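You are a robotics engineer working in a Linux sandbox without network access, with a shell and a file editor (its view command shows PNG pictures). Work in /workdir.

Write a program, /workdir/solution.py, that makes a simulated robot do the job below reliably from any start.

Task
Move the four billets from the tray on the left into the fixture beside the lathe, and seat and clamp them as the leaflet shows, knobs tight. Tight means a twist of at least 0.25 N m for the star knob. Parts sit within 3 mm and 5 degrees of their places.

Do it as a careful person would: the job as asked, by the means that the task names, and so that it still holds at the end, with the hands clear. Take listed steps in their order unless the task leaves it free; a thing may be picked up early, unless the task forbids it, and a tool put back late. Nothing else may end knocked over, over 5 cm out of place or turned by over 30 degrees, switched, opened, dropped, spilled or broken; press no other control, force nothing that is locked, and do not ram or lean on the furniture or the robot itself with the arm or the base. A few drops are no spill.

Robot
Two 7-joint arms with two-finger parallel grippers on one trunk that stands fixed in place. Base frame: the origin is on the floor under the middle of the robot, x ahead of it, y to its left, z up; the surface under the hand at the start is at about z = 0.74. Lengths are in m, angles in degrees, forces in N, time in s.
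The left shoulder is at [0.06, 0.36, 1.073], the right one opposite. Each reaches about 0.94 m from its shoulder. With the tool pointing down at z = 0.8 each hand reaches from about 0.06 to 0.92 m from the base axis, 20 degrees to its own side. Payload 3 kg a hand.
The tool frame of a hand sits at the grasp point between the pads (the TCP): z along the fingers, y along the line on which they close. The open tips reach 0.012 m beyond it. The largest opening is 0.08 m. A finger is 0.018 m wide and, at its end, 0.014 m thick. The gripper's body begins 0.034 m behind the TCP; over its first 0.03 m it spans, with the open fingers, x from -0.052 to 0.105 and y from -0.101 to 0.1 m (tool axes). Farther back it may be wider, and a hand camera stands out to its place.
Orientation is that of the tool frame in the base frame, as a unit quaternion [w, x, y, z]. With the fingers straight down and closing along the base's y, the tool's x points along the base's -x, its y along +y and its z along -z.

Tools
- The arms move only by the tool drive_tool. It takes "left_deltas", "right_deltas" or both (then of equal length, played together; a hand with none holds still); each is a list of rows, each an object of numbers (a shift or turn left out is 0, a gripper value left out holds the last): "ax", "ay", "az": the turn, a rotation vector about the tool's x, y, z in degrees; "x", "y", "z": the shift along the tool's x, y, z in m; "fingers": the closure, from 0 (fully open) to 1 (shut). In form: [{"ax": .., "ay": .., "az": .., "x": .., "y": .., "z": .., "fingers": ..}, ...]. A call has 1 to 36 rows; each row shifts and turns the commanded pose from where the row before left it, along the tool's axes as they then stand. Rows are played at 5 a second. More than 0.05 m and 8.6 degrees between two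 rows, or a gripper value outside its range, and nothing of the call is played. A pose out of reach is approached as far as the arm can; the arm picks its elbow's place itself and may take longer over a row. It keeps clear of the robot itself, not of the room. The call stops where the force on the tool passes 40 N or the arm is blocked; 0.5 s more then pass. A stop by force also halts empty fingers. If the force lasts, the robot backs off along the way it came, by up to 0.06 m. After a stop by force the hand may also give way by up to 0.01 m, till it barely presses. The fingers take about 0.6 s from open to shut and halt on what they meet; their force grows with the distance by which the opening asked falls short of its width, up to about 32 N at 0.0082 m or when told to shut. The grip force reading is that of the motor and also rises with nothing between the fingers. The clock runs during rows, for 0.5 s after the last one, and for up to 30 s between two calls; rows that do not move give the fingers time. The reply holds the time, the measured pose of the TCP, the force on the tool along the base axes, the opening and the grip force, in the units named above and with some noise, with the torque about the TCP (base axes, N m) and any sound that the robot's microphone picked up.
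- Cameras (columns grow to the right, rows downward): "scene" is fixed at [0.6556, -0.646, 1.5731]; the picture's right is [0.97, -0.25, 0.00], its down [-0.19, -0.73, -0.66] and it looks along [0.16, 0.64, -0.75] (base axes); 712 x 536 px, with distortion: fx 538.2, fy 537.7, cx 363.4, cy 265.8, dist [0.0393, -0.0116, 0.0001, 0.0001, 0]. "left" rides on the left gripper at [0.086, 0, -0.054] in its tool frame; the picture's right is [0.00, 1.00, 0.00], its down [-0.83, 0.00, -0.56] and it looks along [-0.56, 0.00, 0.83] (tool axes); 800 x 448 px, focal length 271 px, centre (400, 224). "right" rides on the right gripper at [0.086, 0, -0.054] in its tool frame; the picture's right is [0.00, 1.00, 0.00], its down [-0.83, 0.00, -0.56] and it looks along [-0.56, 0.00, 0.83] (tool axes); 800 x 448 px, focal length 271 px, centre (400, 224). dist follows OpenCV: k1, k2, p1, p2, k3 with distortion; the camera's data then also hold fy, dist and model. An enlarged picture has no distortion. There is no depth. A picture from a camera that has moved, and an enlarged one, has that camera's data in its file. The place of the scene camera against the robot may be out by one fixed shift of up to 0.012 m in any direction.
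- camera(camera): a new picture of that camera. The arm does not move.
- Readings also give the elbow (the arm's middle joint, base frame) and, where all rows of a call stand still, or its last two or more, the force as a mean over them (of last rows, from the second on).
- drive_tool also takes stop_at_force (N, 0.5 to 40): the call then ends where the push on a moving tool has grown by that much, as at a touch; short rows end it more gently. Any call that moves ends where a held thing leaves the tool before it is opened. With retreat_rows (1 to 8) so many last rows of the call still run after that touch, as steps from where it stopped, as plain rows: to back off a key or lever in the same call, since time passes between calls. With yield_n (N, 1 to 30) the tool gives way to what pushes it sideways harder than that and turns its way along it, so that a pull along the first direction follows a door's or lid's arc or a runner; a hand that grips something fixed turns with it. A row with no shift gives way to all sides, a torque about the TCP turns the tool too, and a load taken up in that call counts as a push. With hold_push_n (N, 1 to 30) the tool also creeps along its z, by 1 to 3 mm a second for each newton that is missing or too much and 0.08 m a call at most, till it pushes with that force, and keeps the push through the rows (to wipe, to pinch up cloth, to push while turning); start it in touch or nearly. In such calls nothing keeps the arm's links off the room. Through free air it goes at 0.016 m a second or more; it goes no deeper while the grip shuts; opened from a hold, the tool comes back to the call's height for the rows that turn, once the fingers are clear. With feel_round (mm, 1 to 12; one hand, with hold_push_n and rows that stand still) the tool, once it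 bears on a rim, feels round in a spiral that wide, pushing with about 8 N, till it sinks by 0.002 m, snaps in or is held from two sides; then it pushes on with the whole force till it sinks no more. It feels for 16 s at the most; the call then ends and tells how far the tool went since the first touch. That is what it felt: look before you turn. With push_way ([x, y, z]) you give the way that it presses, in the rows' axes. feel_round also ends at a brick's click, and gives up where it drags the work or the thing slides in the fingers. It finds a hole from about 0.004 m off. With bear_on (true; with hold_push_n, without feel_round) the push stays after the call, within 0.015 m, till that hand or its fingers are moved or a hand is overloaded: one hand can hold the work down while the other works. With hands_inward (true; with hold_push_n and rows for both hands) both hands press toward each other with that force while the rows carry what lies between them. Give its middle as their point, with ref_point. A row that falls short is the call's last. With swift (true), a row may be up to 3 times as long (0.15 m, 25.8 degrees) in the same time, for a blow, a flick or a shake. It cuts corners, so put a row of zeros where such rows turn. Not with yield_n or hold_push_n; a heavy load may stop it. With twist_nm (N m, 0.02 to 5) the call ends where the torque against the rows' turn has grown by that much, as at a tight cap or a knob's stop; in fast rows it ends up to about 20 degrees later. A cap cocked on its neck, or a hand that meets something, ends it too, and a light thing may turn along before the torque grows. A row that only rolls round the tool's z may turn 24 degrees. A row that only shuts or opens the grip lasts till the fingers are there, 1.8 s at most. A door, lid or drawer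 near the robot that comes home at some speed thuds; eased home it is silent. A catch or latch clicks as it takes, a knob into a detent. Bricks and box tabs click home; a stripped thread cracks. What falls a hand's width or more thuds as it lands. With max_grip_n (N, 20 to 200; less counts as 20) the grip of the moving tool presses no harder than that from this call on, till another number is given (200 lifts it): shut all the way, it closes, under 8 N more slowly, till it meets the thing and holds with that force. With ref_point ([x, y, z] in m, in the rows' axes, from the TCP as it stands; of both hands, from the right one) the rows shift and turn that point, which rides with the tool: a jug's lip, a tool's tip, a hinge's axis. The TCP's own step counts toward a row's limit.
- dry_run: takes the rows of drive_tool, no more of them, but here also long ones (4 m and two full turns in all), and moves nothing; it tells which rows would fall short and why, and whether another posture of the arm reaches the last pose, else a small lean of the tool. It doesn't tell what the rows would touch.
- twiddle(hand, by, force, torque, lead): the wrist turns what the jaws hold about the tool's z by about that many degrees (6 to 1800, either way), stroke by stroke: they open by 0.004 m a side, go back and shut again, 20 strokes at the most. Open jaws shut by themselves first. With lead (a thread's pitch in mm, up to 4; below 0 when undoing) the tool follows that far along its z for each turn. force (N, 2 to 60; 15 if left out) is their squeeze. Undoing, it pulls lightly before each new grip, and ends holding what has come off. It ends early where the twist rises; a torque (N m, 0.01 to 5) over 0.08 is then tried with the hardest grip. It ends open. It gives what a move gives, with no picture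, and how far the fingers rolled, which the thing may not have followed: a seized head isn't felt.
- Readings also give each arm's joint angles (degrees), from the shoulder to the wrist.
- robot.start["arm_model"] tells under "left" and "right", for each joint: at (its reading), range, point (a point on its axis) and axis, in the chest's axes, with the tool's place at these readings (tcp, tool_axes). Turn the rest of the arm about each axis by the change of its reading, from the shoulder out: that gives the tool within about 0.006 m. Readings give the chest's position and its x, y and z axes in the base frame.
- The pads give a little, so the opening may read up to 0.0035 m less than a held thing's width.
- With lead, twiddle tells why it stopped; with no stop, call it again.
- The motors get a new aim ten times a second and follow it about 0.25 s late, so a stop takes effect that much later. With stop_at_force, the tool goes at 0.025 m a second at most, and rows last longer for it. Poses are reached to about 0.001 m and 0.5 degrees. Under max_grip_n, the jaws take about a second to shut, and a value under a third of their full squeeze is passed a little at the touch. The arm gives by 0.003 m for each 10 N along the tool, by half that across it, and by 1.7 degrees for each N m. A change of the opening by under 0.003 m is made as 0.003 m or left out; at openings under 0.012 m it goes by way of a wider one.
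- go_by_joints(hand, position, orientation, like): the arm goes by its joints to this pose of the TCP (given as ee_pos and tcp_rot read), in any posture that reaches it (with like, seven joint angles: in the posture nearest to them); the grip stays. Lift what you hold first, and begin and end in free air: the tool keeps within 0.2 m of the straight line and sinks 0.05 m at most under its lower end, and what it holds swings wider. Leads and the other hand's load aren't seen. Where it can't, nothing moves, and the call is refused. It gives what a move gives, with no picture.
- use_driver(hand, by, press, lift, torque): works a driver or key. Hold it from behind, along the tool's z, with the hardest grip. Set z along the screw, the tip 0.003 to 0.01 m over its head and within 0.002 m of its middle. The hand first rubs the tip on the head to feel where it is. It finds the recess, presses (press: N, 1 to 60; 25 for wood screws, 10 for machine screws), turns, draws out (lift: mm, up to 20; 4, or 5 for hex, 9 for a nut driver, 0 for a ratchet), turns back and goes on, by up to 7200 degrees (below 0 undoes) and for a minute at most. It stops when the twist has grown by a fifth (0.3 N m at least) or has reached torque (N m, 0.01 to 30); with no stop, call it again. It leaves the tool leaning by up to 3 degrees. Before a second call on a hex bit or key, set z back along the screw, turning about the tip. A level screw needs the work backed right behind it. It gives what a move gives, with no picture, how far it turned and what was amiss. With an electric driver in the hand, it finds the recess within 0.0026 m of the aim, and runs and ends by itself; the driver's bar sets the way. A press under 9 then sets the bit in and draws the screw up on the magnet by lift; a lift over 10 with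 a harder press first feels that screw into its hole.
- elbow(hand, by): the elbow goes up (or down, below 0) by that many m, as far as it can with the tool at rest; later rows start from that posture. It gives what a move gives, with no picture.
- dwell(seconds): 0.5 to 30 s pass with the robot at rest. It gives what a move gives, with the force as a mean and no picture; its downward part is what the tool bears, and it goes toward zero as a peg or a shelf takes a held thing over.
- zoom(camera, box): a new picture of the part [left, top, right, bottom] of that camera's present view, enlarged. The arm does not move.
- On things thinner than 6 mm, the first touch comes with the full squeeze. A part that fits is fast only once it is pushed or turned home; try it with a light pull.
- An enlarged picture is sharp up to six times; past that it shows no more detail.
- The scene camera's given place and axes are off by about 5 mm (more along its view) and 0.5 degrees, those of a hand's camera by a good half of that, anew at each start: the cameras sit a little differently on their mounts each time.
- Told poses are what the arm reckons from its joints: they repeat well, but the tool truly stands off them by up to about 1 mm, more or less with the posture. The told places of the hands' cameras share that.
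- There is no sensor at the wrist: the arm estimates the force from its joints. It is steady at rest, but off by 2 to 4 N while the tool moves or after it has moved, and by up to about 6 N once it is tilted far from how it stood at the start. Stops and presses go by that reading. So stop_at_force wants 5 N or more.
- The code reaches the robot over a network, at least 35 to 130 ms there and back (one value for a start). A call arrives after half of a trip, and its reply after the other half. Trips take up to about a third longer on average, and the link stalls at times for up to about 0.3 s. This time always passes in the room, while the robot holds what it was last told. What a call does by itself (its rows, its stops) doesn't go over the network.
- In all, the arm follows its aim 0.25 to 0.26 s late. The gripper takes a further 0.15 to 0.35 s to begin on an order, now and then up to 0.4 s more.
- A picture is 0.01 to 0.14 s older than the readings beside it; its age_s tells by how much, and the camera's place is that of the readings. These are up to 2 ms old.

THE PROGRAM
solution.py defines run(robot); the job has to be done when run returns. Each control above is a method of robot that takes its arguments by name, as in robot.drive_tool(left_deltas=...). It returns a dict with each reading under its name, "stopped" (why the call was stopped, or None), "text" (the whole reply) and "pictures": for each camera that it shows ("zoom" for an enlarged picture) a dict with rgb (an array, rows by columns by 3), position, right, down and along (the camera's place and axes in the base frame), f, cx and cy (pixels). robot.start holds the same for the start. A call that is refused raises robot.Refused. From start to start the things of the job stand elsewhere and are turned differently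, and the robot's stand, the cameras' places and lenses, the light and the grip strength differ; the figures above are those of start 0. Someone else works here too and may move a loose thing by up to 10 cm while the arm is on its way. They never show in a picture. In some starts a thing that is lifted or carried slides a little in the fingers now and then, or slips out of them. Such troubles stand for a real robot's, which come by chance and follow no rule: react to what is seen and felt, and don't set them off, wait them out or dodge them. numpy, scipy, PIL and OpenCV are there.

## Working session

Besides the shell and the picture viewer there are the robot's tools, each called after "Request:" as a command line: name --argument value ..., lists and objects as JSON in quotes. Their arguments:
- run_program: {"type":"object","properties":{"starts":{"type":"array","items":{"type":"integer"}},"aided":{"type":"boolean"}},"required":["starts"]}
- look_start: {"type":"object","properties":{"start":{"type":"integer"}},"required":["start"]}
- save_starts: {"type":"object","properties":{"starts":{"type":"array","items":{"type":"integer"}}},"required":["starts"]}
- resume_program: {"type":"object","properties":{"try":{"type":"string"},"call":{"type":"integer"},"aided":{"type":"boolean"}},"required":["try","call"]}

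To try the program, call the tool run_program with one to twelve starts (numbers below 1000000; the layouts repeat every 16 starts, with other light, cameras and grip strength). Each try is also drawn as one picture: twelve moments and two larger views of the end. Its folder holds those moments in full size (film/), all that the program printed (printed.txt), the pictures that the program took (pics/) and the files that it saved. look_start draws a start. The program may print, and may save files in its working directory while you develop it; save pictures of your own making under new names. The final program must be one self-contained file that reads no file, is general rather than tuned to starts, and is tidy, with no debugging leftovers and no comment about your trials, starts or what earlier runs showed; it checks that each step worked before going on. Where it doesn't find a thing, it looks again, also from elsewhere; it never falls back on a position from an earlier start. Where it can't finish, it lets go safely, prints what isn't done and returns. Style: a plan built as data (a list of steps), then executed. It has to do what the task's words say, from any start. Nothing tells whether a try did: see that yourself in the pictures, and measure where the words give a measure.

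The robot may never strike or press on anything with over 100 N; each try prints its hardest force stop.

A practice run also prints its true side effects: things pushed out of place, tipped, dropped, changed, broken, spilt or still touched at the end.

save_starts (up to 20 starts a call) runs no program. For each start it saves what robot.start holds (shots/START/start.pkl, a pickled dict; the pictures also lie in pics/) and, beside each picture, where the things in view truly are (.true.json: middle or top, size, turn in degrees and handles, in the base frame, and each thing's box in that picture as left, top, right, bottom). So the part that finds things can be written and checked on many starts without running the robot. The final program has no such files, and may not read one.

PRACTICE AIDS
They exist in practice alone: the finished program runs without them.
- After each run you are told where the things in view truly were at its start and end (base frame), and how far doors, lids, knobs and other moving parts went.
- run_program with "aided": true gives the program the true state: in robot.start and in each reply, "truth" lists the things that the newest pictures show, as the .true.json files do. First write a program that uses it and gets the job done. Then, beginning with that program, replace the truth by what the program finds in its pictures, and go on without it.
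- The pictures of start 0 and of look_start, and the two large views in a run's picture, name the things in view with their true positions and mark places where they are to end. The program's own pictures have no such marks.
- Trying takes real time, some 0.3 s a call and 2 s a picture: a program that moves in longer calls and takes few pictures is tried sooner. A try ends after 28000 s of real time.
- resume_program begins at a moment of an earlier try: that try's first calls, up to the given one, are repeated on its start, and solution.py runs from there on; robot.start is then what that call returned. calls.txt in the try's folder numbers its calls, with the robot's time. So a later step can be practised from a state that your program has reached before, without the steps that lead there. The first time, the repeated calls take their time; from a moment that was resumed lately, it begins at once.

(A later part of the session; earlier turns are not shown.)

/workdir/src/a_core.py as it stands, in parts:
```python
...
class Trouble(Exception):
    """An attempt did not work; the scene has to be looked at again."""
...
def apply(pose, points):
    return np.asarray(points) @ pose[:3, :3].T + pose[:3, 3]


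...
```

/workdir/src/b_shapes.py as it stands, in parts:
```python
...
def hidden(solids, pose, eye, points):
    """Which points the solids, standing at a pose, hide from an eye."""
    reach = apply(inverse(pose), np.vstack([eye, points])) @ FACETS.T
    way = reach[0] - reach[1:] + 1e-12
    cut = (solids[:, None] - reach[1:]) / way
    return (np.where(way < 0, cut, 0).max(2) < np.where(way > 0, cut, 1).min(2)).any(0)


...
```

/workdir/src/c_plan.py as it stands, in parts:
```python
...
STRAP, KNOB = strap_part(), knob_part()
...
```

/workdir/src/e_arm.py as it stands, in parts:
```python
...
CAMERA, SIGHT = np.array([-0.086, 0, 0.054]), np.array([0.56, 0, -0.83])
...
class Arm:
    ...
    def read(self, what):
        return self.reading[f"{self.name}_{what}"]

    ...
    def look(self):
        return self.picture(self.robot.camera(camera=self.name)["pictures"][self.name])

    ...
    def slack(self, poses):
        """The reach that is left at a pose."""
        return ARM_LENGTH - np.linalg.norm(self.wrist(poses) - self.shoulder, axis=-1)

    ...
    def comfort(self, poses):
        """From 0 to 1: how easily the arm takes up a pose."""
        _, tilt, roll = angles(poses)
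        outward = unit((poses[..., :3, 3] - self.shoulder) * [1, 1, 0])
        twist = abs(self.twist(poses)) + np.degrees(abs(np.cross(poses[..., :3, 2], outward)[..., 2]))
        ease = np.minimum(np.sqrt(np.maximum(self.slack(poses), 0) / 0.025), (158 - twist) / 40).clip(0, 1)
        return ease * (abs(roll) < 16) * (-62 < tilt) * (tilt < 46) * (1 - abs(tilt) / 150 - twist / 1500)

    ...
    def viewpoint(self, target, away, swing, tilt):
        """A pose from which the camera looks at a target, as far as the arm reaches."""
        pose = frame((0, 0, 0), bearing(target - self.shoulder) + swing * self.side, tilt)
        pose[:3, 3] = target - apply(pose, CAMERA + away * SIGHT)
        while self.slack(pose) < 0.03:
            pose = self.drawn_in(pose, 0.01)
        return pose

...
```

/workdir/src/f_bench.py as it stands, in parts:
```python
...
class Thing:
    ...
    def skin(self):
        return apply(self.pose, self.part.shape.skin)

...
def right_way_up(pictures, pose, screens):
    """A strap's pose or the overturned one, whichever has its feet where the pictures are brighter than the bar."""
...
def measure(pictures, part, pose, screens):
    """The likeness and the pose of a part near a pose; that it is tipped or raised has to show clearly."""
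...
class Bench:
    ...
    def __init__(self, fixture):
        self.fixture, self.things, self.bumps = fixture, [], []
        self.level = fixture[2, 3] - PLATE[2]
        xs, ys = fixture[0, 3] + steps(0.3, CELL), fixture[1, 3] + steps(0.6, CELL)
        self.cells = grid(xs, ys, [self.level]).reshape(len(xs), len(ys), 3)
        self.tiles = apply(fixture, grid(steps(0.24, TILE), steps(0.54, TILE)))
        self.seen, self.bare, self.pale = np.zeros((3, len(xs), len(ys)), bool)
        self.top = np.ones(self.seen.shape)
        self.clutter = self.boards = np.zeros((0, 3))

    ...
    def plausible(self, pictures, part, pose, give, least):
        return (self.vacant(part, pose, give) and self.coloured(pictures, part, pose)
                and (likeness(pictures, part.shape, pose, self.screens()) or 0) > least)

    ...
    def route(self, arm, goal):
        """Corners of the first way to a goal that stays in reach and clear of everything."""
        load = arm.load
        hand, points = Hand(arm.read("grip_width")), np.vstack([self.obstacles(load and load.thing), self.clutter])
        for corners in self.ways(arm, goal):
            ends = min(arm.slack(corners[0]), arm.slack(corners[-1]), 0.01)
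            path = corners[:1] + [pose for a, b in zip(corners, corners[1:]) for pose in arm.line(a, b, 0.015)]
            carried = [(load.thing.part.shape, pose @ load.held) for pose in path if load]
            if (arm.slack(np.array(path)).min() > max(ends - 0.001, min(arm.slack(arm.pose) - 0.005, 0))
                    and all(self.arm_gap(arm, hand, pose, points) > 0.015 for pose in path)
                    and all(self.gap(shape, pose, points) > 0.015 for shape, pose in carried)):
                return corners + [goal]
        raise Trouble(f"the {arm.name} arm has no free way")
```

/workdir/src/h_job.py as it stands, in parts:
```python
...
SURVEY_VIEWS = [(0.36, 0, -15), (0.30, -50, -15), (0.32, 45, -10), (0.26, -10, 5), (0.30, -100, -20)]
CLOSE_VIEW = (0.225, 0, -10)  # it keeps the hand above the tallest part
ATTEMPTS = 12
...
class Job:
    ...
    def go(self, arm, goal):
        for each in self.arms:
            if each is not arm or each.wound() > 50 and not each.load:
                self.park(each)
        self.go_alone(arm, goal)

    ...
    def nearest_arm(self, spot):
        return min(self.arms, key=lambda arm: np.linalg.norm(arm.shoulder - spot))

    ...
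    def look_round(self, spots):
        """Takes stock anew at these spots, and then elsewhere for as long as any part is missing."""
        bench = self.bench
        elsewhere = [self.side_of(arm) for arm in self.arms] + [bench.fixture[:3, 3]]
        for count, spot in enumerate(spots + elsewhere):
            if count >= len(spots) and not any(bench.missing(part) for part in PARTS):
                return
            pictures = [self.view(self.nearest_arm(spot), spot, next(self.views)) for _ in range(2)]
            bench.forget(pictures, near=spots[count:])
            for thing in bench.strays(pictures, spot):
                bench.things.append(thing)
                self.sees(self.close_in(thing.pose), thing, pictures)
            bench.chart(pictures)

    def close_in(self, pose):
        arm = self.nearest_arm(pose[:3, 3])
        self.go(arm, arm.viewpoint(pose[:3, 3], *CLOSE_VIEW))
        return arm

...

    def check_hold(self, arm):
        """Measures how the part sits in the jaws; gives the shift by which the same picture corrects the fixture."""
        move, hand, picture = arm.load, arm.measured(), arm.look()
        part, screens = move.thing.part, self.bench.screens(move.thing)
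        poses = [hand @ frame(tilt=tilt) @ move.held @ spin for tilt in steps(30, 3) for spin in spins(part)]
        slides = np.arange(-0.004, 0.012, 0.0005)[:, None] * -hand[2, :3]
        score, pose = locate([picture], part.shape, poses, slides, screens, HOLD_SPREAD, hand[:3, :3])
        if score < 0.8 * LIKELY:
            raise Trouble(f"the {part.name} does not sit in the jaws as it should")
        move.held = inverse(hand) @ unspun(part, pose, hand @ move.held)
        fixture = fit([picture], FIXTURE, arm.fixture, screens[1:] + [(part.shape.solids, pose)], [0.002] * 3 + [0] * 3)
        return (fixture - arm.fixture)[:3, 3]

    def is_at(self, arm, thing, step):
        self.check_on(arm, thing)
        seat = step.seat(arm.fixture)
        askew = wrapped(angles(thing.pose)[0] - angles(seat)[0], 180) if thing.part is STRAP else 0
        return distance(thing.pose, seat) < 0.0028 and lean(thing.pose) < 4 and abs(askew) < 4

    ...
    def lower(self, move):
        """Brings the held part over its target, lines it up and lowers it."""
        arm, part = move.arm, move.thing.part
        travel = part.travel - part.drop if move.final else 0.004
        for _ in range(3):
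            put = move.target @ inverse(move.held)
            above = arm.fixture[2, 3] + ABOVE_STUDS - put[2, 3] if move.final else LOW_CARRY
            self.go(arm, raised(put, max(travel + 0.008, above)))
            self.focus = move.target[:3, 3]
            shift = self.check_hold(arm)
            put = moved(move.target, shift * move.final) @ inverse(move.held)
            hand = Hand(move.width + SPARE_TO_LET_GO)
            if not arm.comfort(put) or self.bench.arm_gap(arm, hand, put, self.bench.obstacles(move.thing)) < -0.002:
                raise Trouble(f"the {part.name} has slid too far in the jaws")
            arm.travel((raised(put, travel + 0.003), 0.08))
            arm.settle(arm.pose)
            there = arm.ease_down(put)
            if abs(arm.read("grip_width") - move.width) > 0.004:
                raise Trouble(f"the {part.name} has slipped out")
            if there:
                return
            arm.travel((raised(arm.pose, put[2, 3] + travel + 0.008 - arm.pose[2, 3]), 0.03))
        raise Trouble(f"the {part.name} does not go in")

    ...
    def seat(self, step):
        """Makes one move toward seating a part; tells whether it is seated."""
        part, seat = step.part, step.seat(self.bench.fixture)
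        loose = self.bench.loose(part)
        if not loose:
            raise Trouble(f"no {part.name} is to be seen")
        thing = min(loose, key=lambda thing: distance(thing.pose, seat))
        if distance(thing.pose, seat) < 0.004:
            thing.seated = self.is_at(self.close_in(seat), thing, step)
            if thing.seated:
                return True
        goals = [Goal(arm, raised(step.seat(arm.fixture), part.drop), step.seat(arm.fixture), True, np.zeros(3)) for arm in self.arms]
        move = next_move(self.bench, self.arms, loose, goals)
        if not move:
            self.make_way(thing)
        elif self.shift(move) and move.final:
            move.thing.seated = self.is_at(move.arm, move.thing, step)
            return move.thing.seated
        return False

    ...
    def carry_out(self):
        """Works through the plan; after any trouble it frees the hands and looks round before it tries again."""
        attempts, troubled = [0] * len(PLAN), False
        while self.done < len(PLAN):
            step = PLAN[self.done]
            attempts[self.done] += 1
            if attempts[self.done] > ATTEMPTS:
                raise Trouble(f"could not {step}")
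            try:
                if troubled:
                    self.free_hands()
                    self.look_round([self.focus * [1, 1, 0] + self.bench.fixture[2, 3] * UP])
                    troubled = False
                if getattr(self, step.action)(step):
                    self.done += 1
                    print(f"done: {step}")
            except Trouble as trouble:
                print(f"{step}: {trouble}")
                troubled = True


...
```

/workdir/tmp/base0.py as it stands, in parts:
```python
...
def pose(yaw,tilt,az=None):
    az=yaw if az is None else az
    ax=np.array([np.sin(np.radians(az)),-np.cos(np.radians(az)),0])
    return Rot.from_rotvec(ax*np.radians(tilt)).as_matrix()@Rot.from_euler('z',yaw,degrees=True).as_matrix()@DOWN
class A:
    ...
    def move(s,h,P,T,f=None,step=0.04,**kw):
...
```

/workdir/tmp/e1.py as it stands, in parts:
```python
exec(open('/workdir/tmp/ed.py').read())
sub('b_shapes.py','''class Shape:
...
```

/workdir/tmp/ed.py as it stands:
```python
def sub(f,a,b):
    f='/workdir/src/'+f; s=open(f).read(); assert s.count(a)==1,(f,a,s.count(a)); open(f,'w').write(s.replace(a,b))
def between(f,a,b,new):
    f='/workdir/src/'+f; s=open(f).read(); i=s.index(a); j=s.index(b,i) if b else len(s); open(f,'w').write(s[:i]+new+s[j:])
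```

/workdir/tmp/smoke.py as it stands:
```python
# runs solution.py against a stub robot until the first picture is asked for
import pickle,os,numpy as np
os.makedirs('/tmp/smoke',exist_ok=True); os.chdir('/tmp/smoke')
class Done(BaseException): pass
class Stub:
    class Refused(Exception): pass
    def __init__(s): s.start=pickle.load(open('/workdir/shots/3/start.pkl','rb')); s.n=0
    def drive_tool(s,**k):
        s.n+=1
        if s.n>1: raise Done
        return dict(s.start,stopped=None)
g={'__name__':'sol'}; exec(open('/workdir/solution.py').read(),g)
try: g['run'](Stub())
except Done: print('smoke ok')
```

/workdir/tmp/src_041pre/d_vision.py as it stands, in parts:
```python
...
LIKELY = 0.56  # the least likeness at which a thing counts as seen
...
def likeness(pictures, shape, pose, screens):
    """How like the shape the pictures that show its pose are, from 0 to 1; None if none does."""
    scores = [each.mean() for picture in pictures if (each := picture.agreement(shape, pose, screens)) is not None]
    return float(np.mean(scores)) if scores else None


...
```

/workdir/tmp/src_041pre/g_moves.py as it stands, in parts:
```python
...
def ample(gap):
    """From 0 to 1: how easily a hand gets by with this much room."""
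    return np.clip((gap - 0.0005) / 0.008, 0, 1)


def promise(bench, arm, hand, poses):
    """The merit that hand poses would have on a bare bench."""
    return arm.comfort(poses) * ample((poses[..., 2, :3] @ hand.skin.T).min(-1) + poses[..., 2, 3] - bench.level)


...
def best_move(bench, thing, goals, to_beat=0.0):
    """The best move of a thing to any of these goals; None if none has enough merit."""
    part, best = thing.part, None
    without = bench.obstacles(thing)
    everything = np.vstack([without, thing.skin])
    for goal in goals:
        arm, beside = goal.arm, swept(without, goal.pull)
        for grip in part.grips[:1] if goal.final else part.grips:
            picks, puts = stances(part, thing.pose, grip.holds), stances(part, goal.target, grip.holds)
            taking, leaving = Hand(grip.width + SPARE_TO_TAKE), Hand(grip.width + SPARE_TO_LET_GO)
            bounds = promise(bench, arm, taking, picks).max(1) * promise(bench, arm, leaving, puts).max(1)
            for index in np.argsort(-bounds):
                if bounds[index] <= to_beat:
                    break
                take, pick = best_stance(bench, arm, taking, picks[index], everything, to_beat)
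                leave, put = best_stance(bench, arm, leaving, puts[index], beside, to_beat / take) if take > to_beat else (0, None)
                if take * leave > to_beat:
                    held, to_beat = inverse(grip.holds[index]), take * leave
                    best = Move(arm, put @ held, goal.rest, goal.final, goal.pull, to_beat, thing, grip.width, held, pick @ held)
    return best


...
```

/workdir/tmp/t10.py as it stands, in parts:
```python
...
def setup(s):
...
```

```bash
cd /workdir; sed -n 109,175p runs/042_start9/trace.txt | grep -v "^chest\|^right joints\|^left joints" | cut -c1-230; cat tmp/t25.py
```

```text
[286 514s 738r]    afresh [-0.3 -0.3 -0.2] [-0.  -0.   0.2]
[286 514s 738r] DROP strap clamp [ 713.1 -168.5  860.5] [ 0.6 -0.   0. ]
[286 514s 738r] ## seat the left strap clamp: the right arm dropped it on purpose (score 0.89)
[293 531s 753r] stock True missing [('star knob', 1), ('strap clamp', 1)]
[294 548s 780r]   stray 0.84 [ 650.6 -264.5  767. ] [7.9 0.  0. ]
[295 548s 783r]   seen True star knob 0.83 [ 650.6 -264.5  767. ] [7.9 0.  0. ] lean 0 
[296 580s 889r]   stray 0.87 [ 718.8 -245.4  753.5] [165.3   0.    0. ]
[297 580s 893r]   seen True strap clamp 0.87 [ 718.8 -245.4  739.5] [165.3   0.  180. ] lean 180 
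[297 580s 906r] MOVE right strap clamp final 0.07 w24 lean 0>0 pick [ 813.  -281.8  762. ] [1.3 8.  0. ] sl 67 put [780.3  -0.9 835.7] [0.1 8.  0. ] sl 26
[300 590s 914r]   on True strap clamp 0.87 [ 812.8 -283.9  769.3] [ 4.7 -0.   0. ] lean 0 
[304 595s 918r]   feel 10 left [-0.4  0.1  0.3] F [-0.7 -1.3  0. ]
[305 597s 920r]   took True 0.0241 36.7
[306 598s 923r]    stop drive_tool stopped in row 5 (right hand): the held thing left the tool; the commanded pose is now the measured one
[306 598s 923r]    afresh [  32.1 -283.5  -80.4] [ 0.7 -0.   4.6]
[306 598s 923r] ## seat the left strap clamp: the right arm stopped in row 5 (right hand): the held thing left the tool; the commanded pose is now the measured one (score 0.87)
[313 616s 939r] stock True missing [('strap clamp', 1)]
[314 650s 1061r]   stray 0.80 [ 810.8 -285.5  769.3] [33.3  1.5  2.6]
[315 650s 1064r]   seen True strap clamp 0.80 [ 811.  -284.8  768.9] [33.5 -0.2 -0.6] lean 1 
[315 650s 1076r] MOVE right strap clamp final 0.05 w24 lean 1>0 pick [ 811.  -284.8  763.9] [33.7 17.8 -0.6] sl 91 put [780.3  -0.9 835.7] [ 0.1 18.   0. ] sl 53
[318 658s 1083r]   on True strap clamp 0.87 [ 810.8 -284.5  769.4] [33.5 -0.2 -0. ] lean 0 
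[322 664s 1087r]    stop drive_tool stopped in row 7 (right hand): the force on the tool changed by as much as was asked; the commanded pose now lies on the row's line, as far along as t
[322 664s 1087r]    afresh [ 0.8 -0.7  5.9] [0.5 0.1 0.1]
[322 664s 1087r]   feel 10 left [ 0.8 -0.7  5.9] F [-2.5 -0.1  1.1]
[322 664s 1087r] ## seat the left strap clamp: the hand met something on its way to the strap clamp (score 0.87)
[328 680s 1098r] stock True missing [('strap clamp', 1)]
[329 714s 1227r]   stray 0.81 [ 811.1 -284.7  768.9] [33.4 -0.2  1.2]
[330 714s 1229r]   seen True strap clamp 0.80 [ 811.1 -284.6  768.8] [33.5 -0.1 -0.2] lean 0 
[330 714s 1241r] MOVE right strap clamp relay 0.02 w24 lean 180>90 pick [ 738.1 -250.4  758.5] [-14.7  30.    0. ] sl 176 put [632.4 188.7 786. ] [-180.  -60.    0.] sl 87
[333 724s 1247r]   on True strap clamp 0.75 [ 719.2 -245.5  739.5] [-14.8  -0.3 179.7] lean 180 
[337 730s 1251r]   feel 10 left [ 0.6  0.1 -0.1] F [-1.8 -0.5  0.1]
[338 731s 1252r]   took True 0.0238 36.4
[340 741s 1266r]    afresh [-0.9  2.2 -4.1] [0.6 0.7 0.1]
[342 742s 1268r]   hold 0.48 loc [-0.3  0.4  1.5] shift [0.  0.4 1. ] turn [ 0.  -0.8  0.6] err [ 1.1 -0.5 -1.1] ttilt 90
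[348 748s 1276r]   ease True probes 0 left [-0.   0.6 -0.3] cmd [0. 0. 0.]
[350 751s 1278r] MOVE left strap clamp final 0.33 w24 lean 90>0 pick [646.4 188.7 804. ] [ -0. -46.  -0.] sl 24 put [780.7  -1.3 836.5] [-0. 44.  0.] sl 95
[353 762s 1288r] ## seat the left strap clamp: the left arm has no free way (score 0.48)
[357 771s 1297r] stock True missing [('strap clamp', 1)]
[358 806s 1443r]   stray 0.87 [653.3 189.5 804. ] [177.3  89.9   0.8]
[359 806s 1447r]   seen True strap clamp 0.86 [653.3 189.3 803.9] [137.1  89.8  40.7] lean 90 err [ 2.6 -1.3 -0.1] ttilt 90
[359 806s 1448r] MOVE left strap clamp final 0.31 w24 lean 90>0 pick [648.3 189.5 803.9] [ -2.3 -45.9  -0.2] sl 21 put [780.7  -1.3 836.5] [-0. 44.  0.] sl 95
[360 808s 1450r] ## seat the left strap clamp: the left arm has no free way (score 0.86)
[366 820s 1463r] stock True missing [('strap clamp', 1)]
[367 853s 1571r]   stray 0.79 [639.4 189.1 802. ] [ 90.7  89.7 -90.9]
[368 853s 1576r]   seen True strap clamp 0.82 [653.4 189.2 803.6] [111.4  89.5  67.7] lean 90 err [ 2.7 -1.7 -0.4] ttilt 90
[368 853s 1577r] MOVE left strap clamp final 0.32 w24 lean 90>0 pick [648.4 189.3 803.6] [ -1.3 -45.8  -0.7] sl 22 put [780.7  -1.3 836.5] [-0. 44.  0.] sl 95
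[369 856s 1579r] ## seat the left strap clamp: the left arm has no free way (score 0.82)
[375 869s 1594r] stock True missing [('strap clamp', 1)]
[376 901s 1729r]   stray 0.85 [639.3 189.7 803.9] [ 147.4   89.6 -149.4]
[377 901s 1733r]   seen True strap clamp 0.86 [653.4 189.1 803.9] [128.8  89.7  47.5] lean 90 err [ 2.7 -1.3 -0.1] ttilt 90
[377 901s 1734r] MOVE left strap clamp final 0.31 w24 lean 90>0 pick [648.5 189.5 803.9] [ -3.9 -45.8  -0.3] sl 21 put [780.7  -1.3 836.5] [-0. 44.  0.] sl 95
[378 904s 1736r] ## seat the left strap clamp: the left arm has no free way (score 0.86)
[384 919s 1749r] stock True missing [('strap clamp', 1)]
[385 950s 1879r]   stray 0.82 [653.3 189.2 802.5] [77.7 89.8 99.9]
[386 950s 1891r]   seen True strap clamp 0.82 [653.3 189.2 802.8] [83.2 89.8 94.1] lean 90 err [ 2.6 -1.3 -1.2] ttilt 90
[386 950s 1891r] MOVE left strap clamp final 0.31 w24 lean 90>0 pick [648.4 189.5 802.8] [ -2.9 -46.   -0.3] sl 20 put [780.7  -1.3 836.5] [-0. 44.  0.] sl 95
[387 952s 1899r] ## seat the left strap clamp: the left arm has no free way (score 0.82)
[393 966s 1944r] stock True missing [('strap clamp', 1)]
[394 1000s 2223r]   stray 0.80 [639.4 189.5 802.9] [ 83.4  89.8 -82.9]
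[395 1000s 2228r]   seen True strap clamp 0.81 [653.4 189.5 803.5] [120.1  89.8  59.4] lean 90 err [ 2.6 -1.5 -0.6] ttilt 90
[395 1000s 2229r] MOVE left strap clamp final 0.32 w24 lean 90>0 pick [648.4 189.5 803.5] [ -0.8 -45.9  -0.3] sl 22 put [780.7  -1.3 836.5] [-0. 44.  0.] sl 95
[396 1002s 2231r] ## seat the left strap clamp: the left arm has no free way (score 0.81)
[402 1017s 2239r] stock True missing [('strap clamp', 1)]
[403 1052s 2551r]   stray 0.87 [653.4 189.4 803.8] [101.7  90.   76.3]
[404 1052s 2558r]   seen True strap clamp 0.85 [653.3 189.4 803.7] [109.1  89.9  68.5] lean 90 err [ 2.6 -1.3 -0.3] ttilt 90
[404 1052s 2560r] MOVE left strap clamp final 0.31 w24 lean 90>0 pick [648.3 189.6 803.7] [ -2.5 -46.   -0.1] sl 21 put [780.7  -1.3 836.5] [-0. 44.  0.] sl 95
[405 1055s 2563r] ## seat the left strap clamp: the left arm has no free way (score 0.85)
[411 1067s 2570r] stock True missing [('strap clamp', 1)]
# kinematic dry test on the charts of a real run: prints stopovers and loaded routes
exec(open('/workdir/tmp/t10.py').read().split("if __name__")[0])
for run in sys.argv[1:]:
    s=int(run.split('start')[1])%16
    job=setup(s); b=job.bench
    L=looks(run); l=[l for l in L.values() if l['things'] and len(l['things'])==12][0]
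    b.things=[Thing(PN[n],p,False) for n,p,_ in l['things']]; lchart(b,run)
    t=time.time(); out=[]; take=job.take
    def tk(m):
        job.w=m.width; pick=m.start@inverse(m.held)
        out.append(f"{m.arm.name[0]}{m.merit:.2f}/{angles(pick)[1]:.0f}"+('' if m.final else f"*({m.target[0,3]:.2f},{m.target[1,3]:.2f})"))
        return take(m)
    job.take=tk
    route=b.route
    def rt(arm,goal):
        c=route(arm,goal)
        if arm.load: out[-1]+=f"[x{min(p[0,3] for p in c[1:3])*100:.0f} z{(c[0][2,3]-arm.pose[2,3])*100:.0f}>{(c[3][2,3]-arm.pose[2,3])*100:.0f}]"
        return c
    b.route=rt
    chart=b.chart
    for step in PLAN:
        try:
            for k in range(3):
                old=[(t,t.pose.copy()) for t in b.things]
                ok=getattr(job,step.action)(step)
                if ok: break
            else: out.append('LOOP')
        except Trouble as e: out.append(f'<{step}: {e}>'); break
    print(s,' '.join(out),'rows',job.rows,round(time.time()-t),'s',flush=True)
```

```bash
cd /workdir; cp -r src tmp/src_044; cat > tmp/e3.py <<'EOF'
exec(open('/workdir/tmp/ed.py').read())
# 1 hidden from the stand-off pose
sub('h_job.py','self.sees(self.close_in(thing.pose), thing, pictures)','self.sees(self.close_look(thing), thing, pictures)')
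between('h_job.py','    def close_in(self, pose):','    def check_hold(','''    def close_look(self, thing):
        """The nearest arm, once it is where its camera has the clearest sight of a thing."""
        def covered(pose):
            return round(sum(hidden(*screen, apply(pose, CAMERA), thing.skin).mean() for screen in screens), 1)

        arm, screens = self.nearest_arm(thing.pose[:3, 3]), self.bench.screens(thing)
        self.go(arm, min((arm.viewpoint(thing.pose[:3, 3], *view) for view in CLOSE_VIEWS), key=covered))
        return arm

    def sees(self, picture, thing, earlier=()):
        """Measures a thing that should lie near where it is thought to be; forgets it if it does not.
        One that only earlier pictures from afar vouch for has to show plainly."""
        screens, part = self.bench.screens(thing), thing.part
        _, thing.pose = measure([picture, *earlier], part, thing.pose, screens)
        if earlier and part is STRAP:
            thing.pose = right_way_up([picture, *earlier], thing.pose, screens)
        self.bench.things.remove(thing)
        score = likeness([picture], part.shape, thing.pose, screens) or 0.0
        if self.bench.plausible([picture], part, thing.pose, 0.004, LIKELY) if earlier else score > 0.9 * LIKELY:
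            self.bench.things.append(thing)
        return thing in self.bench.things

    def check_on(self, picture, thing):
        if not self.sees(picture, thing):
            raise Trouble(f"the {thing.part.name} is not where it should be")

''')
sub('h_job.py','self.sees(self.close_look(thing), thing, pictures)','self.sees(self.close_in(thing).look(), thing, pictures)')
sub('h_job.py','def close_look(self, thing):','def close_in(self, thing):')
sub('h_job.py','self.is_at(self.close_in(seat), thing, step)','self.is_at(self.close_in(thing), thing, step)')
sub('h_job.py','CLOSE_VIEW = (0.225, 0, -10)  # it keeps the hand above the tallest part','CLOSE_VIEWS = [(0.225, swing, -10) for swing in (0, -45, 45, -90)]  # they keep the hand above the tallest part')
sub('h_job.py','''        self.check_on(arm, thing)
        seat = step''','''        self.check_on(arm.look(), thing)
        seat = step''')
sub('h_job.py','''        self.check_on(arm, thing)
        found =''','''        picture = arm.look()
        if likeness([picture], part.shape, thing.pose, self.bench.screens(thing)) is not None:
            self.check_on(picture, thing)
        found =''')
# 2 dead ends
sub('f_bench.py','self.fixture, self.things, self.bumps = fixture, [], []','''self.fixture, self.things = fixture, []
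        self.bumps, self.dead_ends = [], []  # points that a hand has met, and hand poses to which there was no way''')
sub('f_bench.py','''        raise Trouble(f"the {arm.name} arm has no free way")''','''        self.dead_ends.append(goal)
        raise Trouble(f"the {arm.name} arm has no free way")''')
sub('g_moves.py','''    return arm.comfort(poses) * ample((poses[..., 2, :3] @ hand.skin.T).min(-1) + poses[..., 2, 3] - bench.level)
''','''    merit = arm.comfort(poses) * ample((poses[..., 2, :3] @ hand.skin.T).min(-1) + poses[..., 2, 3] - bench.level)
    for dead_end in bench.dead_ends:
        merit[abs(poses - dead_end).max((-1, -2)) < 0.25] *= 0.05
    return merit
''')
sub('h_job.py','''                    self.done += 1
                    print''','''                    self.done += 1
                    self.bench.dead_ends.clear()
                    print''')
# 3 no seating straight from a fall
sub('g_moves.py','''    part, best = thing.part, None
''','''    part, best = thing.part, None
    fallen = abs(thing.pose[2, 2]) < 0.85 and part is not STRAP  # it would turn in the jaws on its way to its seat
''')
sub('g_moves.py','for grip in part.grips[:1] if goal.final else part.grips:','for grip in part.grips[:0 if fallen else 1] if goal.final else part.grips:')
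sub('h_job.py','if not arm.comfort(put) or','if arm.slack(put) < 0 or')
EOF
python tmp/e3.py; cat tmp/t10.py; cat tmp/t12.py
```

```text
# kinematic dry test of the whole plan with truth poses, charts from the start pictures
exec(open('/workdir/tmp/dev.py').read())
import json,os
def truth_of(s):
    T={}
    for f in glob.glob(f'/workdir/shots/{s}/pics/*.true.json'):
        d=json.load(open(f))
        for t in (d if isinstance(d,list) else d.get('things',d.get('truth'))):
            if t['name'] in PN: T[(t['name'],tuple(np.round(t['centre'],3)))]=t
    return list(T.values())
def setup(s):
    st=pickle.load(open(f'/workdir/shots/{s}/start.pkl','rb'))
    job=Job(Fake(st)); fx=frame((.78,-.05,.77))
    job.bench=b=Bench(fx)
    b.things=[Thing(PN[t['name']],tpose(t)) for t in truth_of(s)]
    if os.path.exists(f'/workdir/tmp/chart{s+32}.pkl'):
        _,b.seen,b.bare,b.pale,b.clutter,b.boards=pickle.load(open(f'/workdir/tmp/chart{s+32}.pkl','rb'))
    else:
        ps=[a.picture(st['pictures'][a.name]) for a in job.arms]
        for p in ps:
            around = apply(fx, ring(0.17, 72) - PLATE[2] * UP)
            p.balance=p.balance*WOOD/np.median(p.colours(around)[p.shows(around,[(FIXTURE.solids,fx)])],0)
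        b.chart(ps)
    for a in job.arms:
        a.fixture=fx; a.reading=dict(st); a.pose=a.rest
        a.measured=(lambda a=a:a.pose)
        def follow(poses,a=a,**o):
            job.rows+=len(poses)
            if poses: a.pose=poses[-1]
            m=min([a.slack(p) for p in poses],default=1)
            if m<0: print('   !! slack',m)
            if 'twist_nm' in o: return 'twist'
        a.follow=follow
        def sf(o,a=a):
            a.reading[a.name+'_grip_width']=o or (a.load.width if a.load else job.w); a.reading[a.name+'_grasp_force']=0 if o else 25
            return o or (a.load.width if a.load else job.w)
        a.set_fingers=sf
        a.pull_up=lambda g,i:1
        a.reading[a.name+'_moment']=[0,0,0]
    job.rows=0
    job.check_on=lambda *a,**k:None; job.check_hold=lambda a:np.zeros(3)
    return job
if __name__=='__main__':
  for s in [int(a) for a in sys.argv[1:]] or range(16):
    job=setup(s); t=time.time(); out=[]
    take=job.take
    def tk(m):
        job.w=m.width; pick=m.start@inverse(m.held); put=m.target@inverse(m.held)
        out.append(f"{m.arm.name[0]}{'' if m.final else '*'}{m.merit:.2f}/{angles(pick)[1]:.0f}")
        return take(m)
    job.take=tk
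    print(s,len(job.bench.things),end=' ')
    for step in PLAN:
        job.cur=step.part
        try:
            for k in range(3):
                if getattr(job,step.action)(step): break
            else: out.append('LOOP')
        except Trouble as e: out.append(f'<{step}: {e}>'); break
    print(' '.join(out),'rows',job.rows,round(time.time()-t),'s',flush=True)
# righting plans for fallen parts at random places
exec(open('/workdir/tmp/t10.py').read().split("if __name__")[0])
rng=np.random.default_rng(int(sys.argv[1]))
for step in [PLAN[i] for i in map(int,sys.argv[2].split(','))]:
  for posture in step.part.falls:
    for k in range(int(sys.argv[3])):
        job=setup(rng.choice([0,1,3,6,9,12])); b=job.bench; job.w=0
        for s in PLAN[:PLAN.index(step)]:
            if s.action=='seat':
                t=next(t for t in b.things if t.part is s.part and not t.seated); t.pose=s.seat(b.fixture); t.seated=True
        loose=[t for t in b.things if t.part is step.part and not t.seated]
        th=loose[0]
        for t in loose[1:]: b.things.remove(t)
        while True:
            spot=th.pose[:3,3]+[*rng.normal(0,.035,2),0]
            pose=b.resting(th.part,spot,frame(heading=rng.uniform(0,360))@posture)
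            if b.gap(th.part.shape,raised(pose,.004),np.vstack([b.obstacles(th),b.clutter]))>0.002 and pose[2,3]<.83: break
        th.pose=pose; out=[]; take=job.take
        def tk(m):
            job.w=m.width; pick=m.start@inverse(m.held); put=m.target@inverse(m.held)
            out.append(f"{m.arm.name[0]}{'' if m.final else '*'}{m.merit:.2f} w{m.width*1000:.0f} {angles(pick)[1]:.0f}>{angles(put)[1]:.0f};")
            return take(m)
        job.take=tk; t=time.time()
        try:
            for k in range(5):
                if job.seat(step): break
            else: out.append('LOOP')
        except Trouble as e: out.append(f'<{e}>')
        print(step.place,step.part.name[:11],f'lean {lean(posture):.0f}',spot[:2].round(2),f'h{bearing(pose[:3,2]):.0f}',*out,f'{time.time()-t:.0f}s',flush=True)
```

```bash
cd /workdir; python - <<'EOF'
s=open('tmp/t10.py').read()
s=s.replace("        a.pull_up=lambda g,i:1\n","        a.pull_up=lambda g,i:1; a.look=lambda:None\n")
s=s.replace("def setup(s):\n","def setup(s):\n    globals()['likeness']=lambda *a:1\n")
open('tmp/t10.py','w').write(s)
EOF
(timeout 550 python tmp/t12.py 1 1,2,4,6 2 > tmp/o1.txt 2>&1 &) ; timeout 550 python tmp/t12.py 2 10,12,8 2 > tmp/o2.txt 2>&1; sleep 5; cat tmp/o1.txt tmp/o2.txt
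```

```text
near left black seat  lean 78 [0.83 0.14] h162 l*0.07 w52 34>-44; l0.49 w52 0>0; 2s
near left black seat  lean 78 [0.85 0.17] h118 l*0.01 w52 -4>8; r*0.07 w52 34>-44; l0.49 w52 0>0; 3s
near left black seat  lean 90 [0.85 0.18] h91 l*0.02 w52 34>-56; l0.49 w52 0>0; 2s
near left black seat  lean 90 [0.82 0.1 ] h104 l*0.01 w52 2>2; r*0.07 w52 34>-44; l0.49 w52 0>0; 4s
near left black seat  lean 180 [0.84 0.16] h-35 l*0.01 w44 32>-58; l*0.07 w52 -44>34; l0.49 w52 0>0; 14s
near left black seat  lean 180 [0.81 0.16] h90 l*0.00 w44 34>-56; r*0.06 w52 18>-60; l0.49 w52 0>0; 4s
near left black seat  lean 40 [0.86 0.19] h166 l*0.11 w52 29>-10; l0.49 w52 0>0; 1s
near left black seat  lean 40 [0.77 0.16] h-80 l*0.05 w52 -5>34; l0.49 w52 0>0; 2s
near left black seat  lean 135 [0.83 0.14] h-15 l*0.00 w44 2>-44; l*0.06 w52 18>-60; l0.49 w52 0>0; 5s
near left black seat  lean 135 [0.82 0.16] h127 l*0.01 w52 23>-22; r*0.07 w52 34>-44; l0.49 w52 0>0; 3s
far right bronze seat lean 78 [0.71 0.11] h3 l*0.02 w52 18>-60; r0.29 w52 10>10; 2s
far right bronze seat lean 78 [0.73 0.12] h-127 r*0.03 w52 21>-56; r0.29 w52 10>10; 1s
far right bronze seat lean 90 [0.76 0.13] h-111 l*0.01 w52 0>0; r*0.04 w52 34>-44; r0.29 w52 10>10; 3s
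far right bronze seat lean 90 [0.74 0.13] h-151 r*0.04 w52 34>-56; r0.29 w52 10>10; 1s
far right bronze seat lean 180 [0.74 0.14] h-10 r*0.00 w44 32>-58; r*0.04 w52 34>-44; r0.29 w52 10>10; 35s
far right bronze seat lean 180 [0.72 0.11] h52 r*0.00 w44 -56>34; l*0.04 w52 34>-44; r0.29 w52 10>10; 30s
far right bronze seat lean 40 [0.67 0.15] h-103 r*0.06 w52 21>-18; r0.29 w52 10>10; 1s
far right bronze seat lean 40 [0.72 0.17] h167 l*0.06 w52 27>-12; r0.29 w52 10>10; 1s
far right bronze seat lean 135 [0.77 0.1 ] h-28 l*0.00 w44 -12>34; r*0.04 w52 28>-50; r0.29 w52 10>10; 3s
far right bronze seat lean 135 [0.75 0.21] h62 l*0.00 w44 26>-19; r*0.04 w52 34>-44; r0.29 w52 10>10; 2s
far left long alumin lean 90 [0.74 0.35] h-104 l*0.02 w36 0>-0; r*0.07 w36 30>-60; r0.55 w36 22>22; 3s
far left long alumin lean 90 [0.74 0.33] h112 l*0.07 w36 30>-60; r0.54 w36 22>22; 1s
far left long alumin lean 78 [0.72 0.37] h179 l*0.06 w36 19>-58; r0.55 w36 22>22; 1s
far left long alumin lean 78 [0.78 0.34] h-154 l*0.03 w36 15>-62; r0.55 w36 22>22; 1s
far left long alumin lean 40 [0.71 0.31] h59 l*0.11 w36 17>-22; r0.54 w36 22>22; 1s
far left long alumin lean 40 [0.73 0.37] h-67 l*0.01 w36 26>-24; r*0.07 w36 30>-60; r0.55 w36 22>22; 3s
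far right short brass lean 90 [0.71 0.27] h-74 l*0.04 w30 -46>44; r0.68 w30 10>10; 1s
far right short brass lean 90 [0.73 0.3 ] h176 l*0.06 w30 30>-60; r0.68 w30 10>10; 1s
far right short brass lean 78 [0.71 0.29] h-174 l*0.06 w30 15>-62; r0.68 w30 10>10; 1s
far right short brass lean 78 [0.73 0.3 ] h-71 l*0.10 w30 -34>44; r0.68 w30 10>10; 1s
far right short brass lean 40 [0.77 0.31] h38 l*0.14 w30 -21>18; r0.68 w30 10>10; 1s
far right short brass lean 40 [0.72 0.24] h-19 l*0.15 w30 -23>16; r0.68 w30 10>10; 1s
left star knob lean 54 [ 0.61 -0.19] h-147 r*0.12 w38 26>-28; r0.70 w38 8>8; 1s
left star knob lean 54 [ 0.74 -0.21] h-112 r*0.12 w38 26>-28; r0.70 w38 8>8; 0s
left star knob lean 54 [ 0.64 -0.19] h22 r*0.13 w38 -26>28; r0.70 w38 8>8; 0s
left star knob lean 54 [ 0.62 -0.24] h61 r*0.13 w38 -30>24; r0.70 w38 8>8; 0s
left star knob lean 90 [ 0.62 -0.15] h66 l*0.01 w38 0>0; r*0.02 w38 32>-58; r0.72 w38 8>8; 2s
left star knob lean 90 [ 0.62 -0.23] h-55 r*0.02 w38 32>-58; r0.72 w38 8>8; 1s
left star knob lean 90 [ 0.73 -0.24] h-65 r*0.02 w38 32>-58; r0.72 w38 8>8; 1s
left star knob lean 90 [ 0.75 -0.18] h70 r*0.00 w22 0>0; r*0.02 w38 32>-58; r0.72 w38 8>8; 9s
left star knob lean 135 [ 0.66 -0.11] h52 r*0.00 w22 -21>24; l*0.02 w38 32>-58; r0.72 w38 8>8; 9s
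left star knob lean 135 [ 0.64 -0.24] h34 r*0.00 w38 -21>24; l*0.02 w38 32>-58; r0.72 w38 8>8; 6s
left star knob lean 135 [ 0.6  -0.19] h41 r*0.00 w38 -27>18; r*0.02 w38 32>-58; r0.72 w38 8>8; 10s
left star knob lean 135 [ 0.6  -0.21] h69 l*0.00 w38 25>-20; r*0.02 w38 32>-58; r0.72 w38 8>8; 9s
left star knob lean 180 [ 0.71 -0.21] h-144 l*0.00 w22 -60>30; r*0.02 w38 32>-58; r0.72 w38 8>8; 7s
left star knob lean 180 [ 0.66 -0.16] h-16 l*0.00 w22 -60>30; r*0.02 w38 32>-58; r0.70 w38 8>8; 6s
right star knob lean 54 [ 0.74 -0.41] h171 r*0.13 w38 26>-28; r0.79 w38 0>0; 0s
right star knob lean 54 [ 0.85 -0.34] h-33 r*0.01 w38 0>-54; r0.81 w38 0>0; 5s
right star knob lean 54 [ 0.73 -0.25] h37 r*0.13 w38 -26>28; r0.79 w38 0>0; 0s
right star knob lean 54 [ 0.63 -0.41] h120 r*0.14 w38 -30>24; r0.79 w38 0>0; 0s
right star knob lean 90 [ 0.65 -0.33] h43 r*0.02 w38 -56>34; r0.81 w38 0>0; 0s
right star knob lean 90 [ 0.74 -0.2 ] h2 r*0.00 w22 32>32; l*0.03 w38 32>-58; r0.81 w38 0>0; 9s
right star knob lean 90 [ 0.6  -0.19] h20 l*0.01 w38 0>0; r*0.02 w38 32>-58; r0.81 w38 0>0; 1s
right star knob lean 90 [ 0.78 -0.36] h154 r*0.02 w38 32>-58; r0.79 w38 0>0; 0s
right star knob lean 135 [ 0.69 -0.44] h-176 r*0.00 w38 27>-18; r*0.02 w38 32>-58; r0.79 w38 0>0; 7s
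right star knob lean 135 [ 0.62 -0.24] h173 l*0.00 w38 21>-24; l*0.02 w38 32>-58; r0.73 w38 8>8; 6s
right star knob lean 135 [ 0.68 -0.26] h-178 r*0.00 w38 21>-24; r*0.02 w38 32>-58; r0.79 w38 0>0; 9s
right star knob lean 135 [ 0.69 -0.27] h-21 r*0.00 w38 19>-26; r*0.02 w38 32>-58; r0.79 w38 0>0; 8s
right star knob lean 180 [ 0.6  -0.25] h147 r*0.00 w22 -60>30; l*0.02 w38 32>-58; r0.73 w38 8>8; 7s
right star knob lean 180 [ 0.73 -0.39] h-105 r*0.00 w22 -60>30; l*0.02 w38 32>-58; r0.79 w38 0>0; 5s
left strap clamp lean 90 [ 0.77 -0.19] h-161 r*0.11 w27 0>0; l0.33 w24 -46>44; 1s
left strap clamp lean 90 [ 0.81 -0.19] h-149 r*0.10 w27 0>0; l0.29 w24 -46>44; 1s
left strap clamp lean 42 [ 0.89 -0.29] h-2 <no hand can bring a strap clamp to its place> 7s
left strap clamp lean 42 [ 0.74 -0.27] h174 r*0.00 w27 30>-60; l0.31 w24 -46>44; 38s
left strap clamp lean 90 [ 0.77 -0.2 ] h-66 r*0.00 w14 -46>44; r0.33 w24 -46>44; 27s
left strap clamp lean 90 [ 0.88 -0.23] h18 <no hand can bring a strap clamp to its place> 6s
left strap clamp lean 180 [ 0.75 -0.26] h148 r*0.00 w24 30>-60; r0.33 w24 -46>44; <the right arm has no free way> 39s
left strap clamp lean 180 [ 0.88 -0.28] h54 r*0.01 w24 30>-60; l0.35 w24 -48>42; 40s
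```

```bash
cd /workdir; cat > tmp/e3.py <<'EOF'
exec(open('/workdir/tmp/ed.py').read())
sub('h_job.py','            if there:\n','            if there or not move.final:\n')
EOF
python tmp/e3.py; tmp/mkdrop.sh 0.1 0.3 0.25 0.8 3; python tmp/smoke.py; cat tmp/drops.py
```

```text
1624 solution.py
smoke ok
import sys,glob,re
for run in sorted(glob.glob(f'/workdir/runs/{sys.argv[1]}*')):
    print('==',run.split('/')[-1]); on=False; last=''
    for line in open(run+'/trace.txt'):
        m=re.match(r'\[(\d+) \d+s \d+r\] (.*)',line)
        if not m: continue
        c,t=m.groups(); t=re.sub(r'\s+',' ',t.strip()).replace('seat bush','bush').replace('long aluminium','alu').replace('short brass','brass').replace('[ ','[').replace('. ',' ').replace('.]',']')
        t=re.sub(r'(\d)\.\d(?=[ \]])',r'\1',t)
        if t.startswith('DROP') or 'left the tool' in t and t.startswith('stop'): on=True; print(c,t[:70]); continue
        if on and re.match(r'(black|bronze|alu|brass|strap|star).* lean',t): print('     ->',c,t)
        if on and t.startswith('MOVE') and 'lean 0>0' not in t: print('    ',c,t)
        if t.startswith('## ') and 'done' not in t and 'purpose' not in t and 'left the tool' not in t:
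            t=t.split(': ',1)[-1][:60]
            if t[:25]!=last: print('    ',c,t)
            last=t[:25]
        if t.startswith('## done'): on=False; last=''
```

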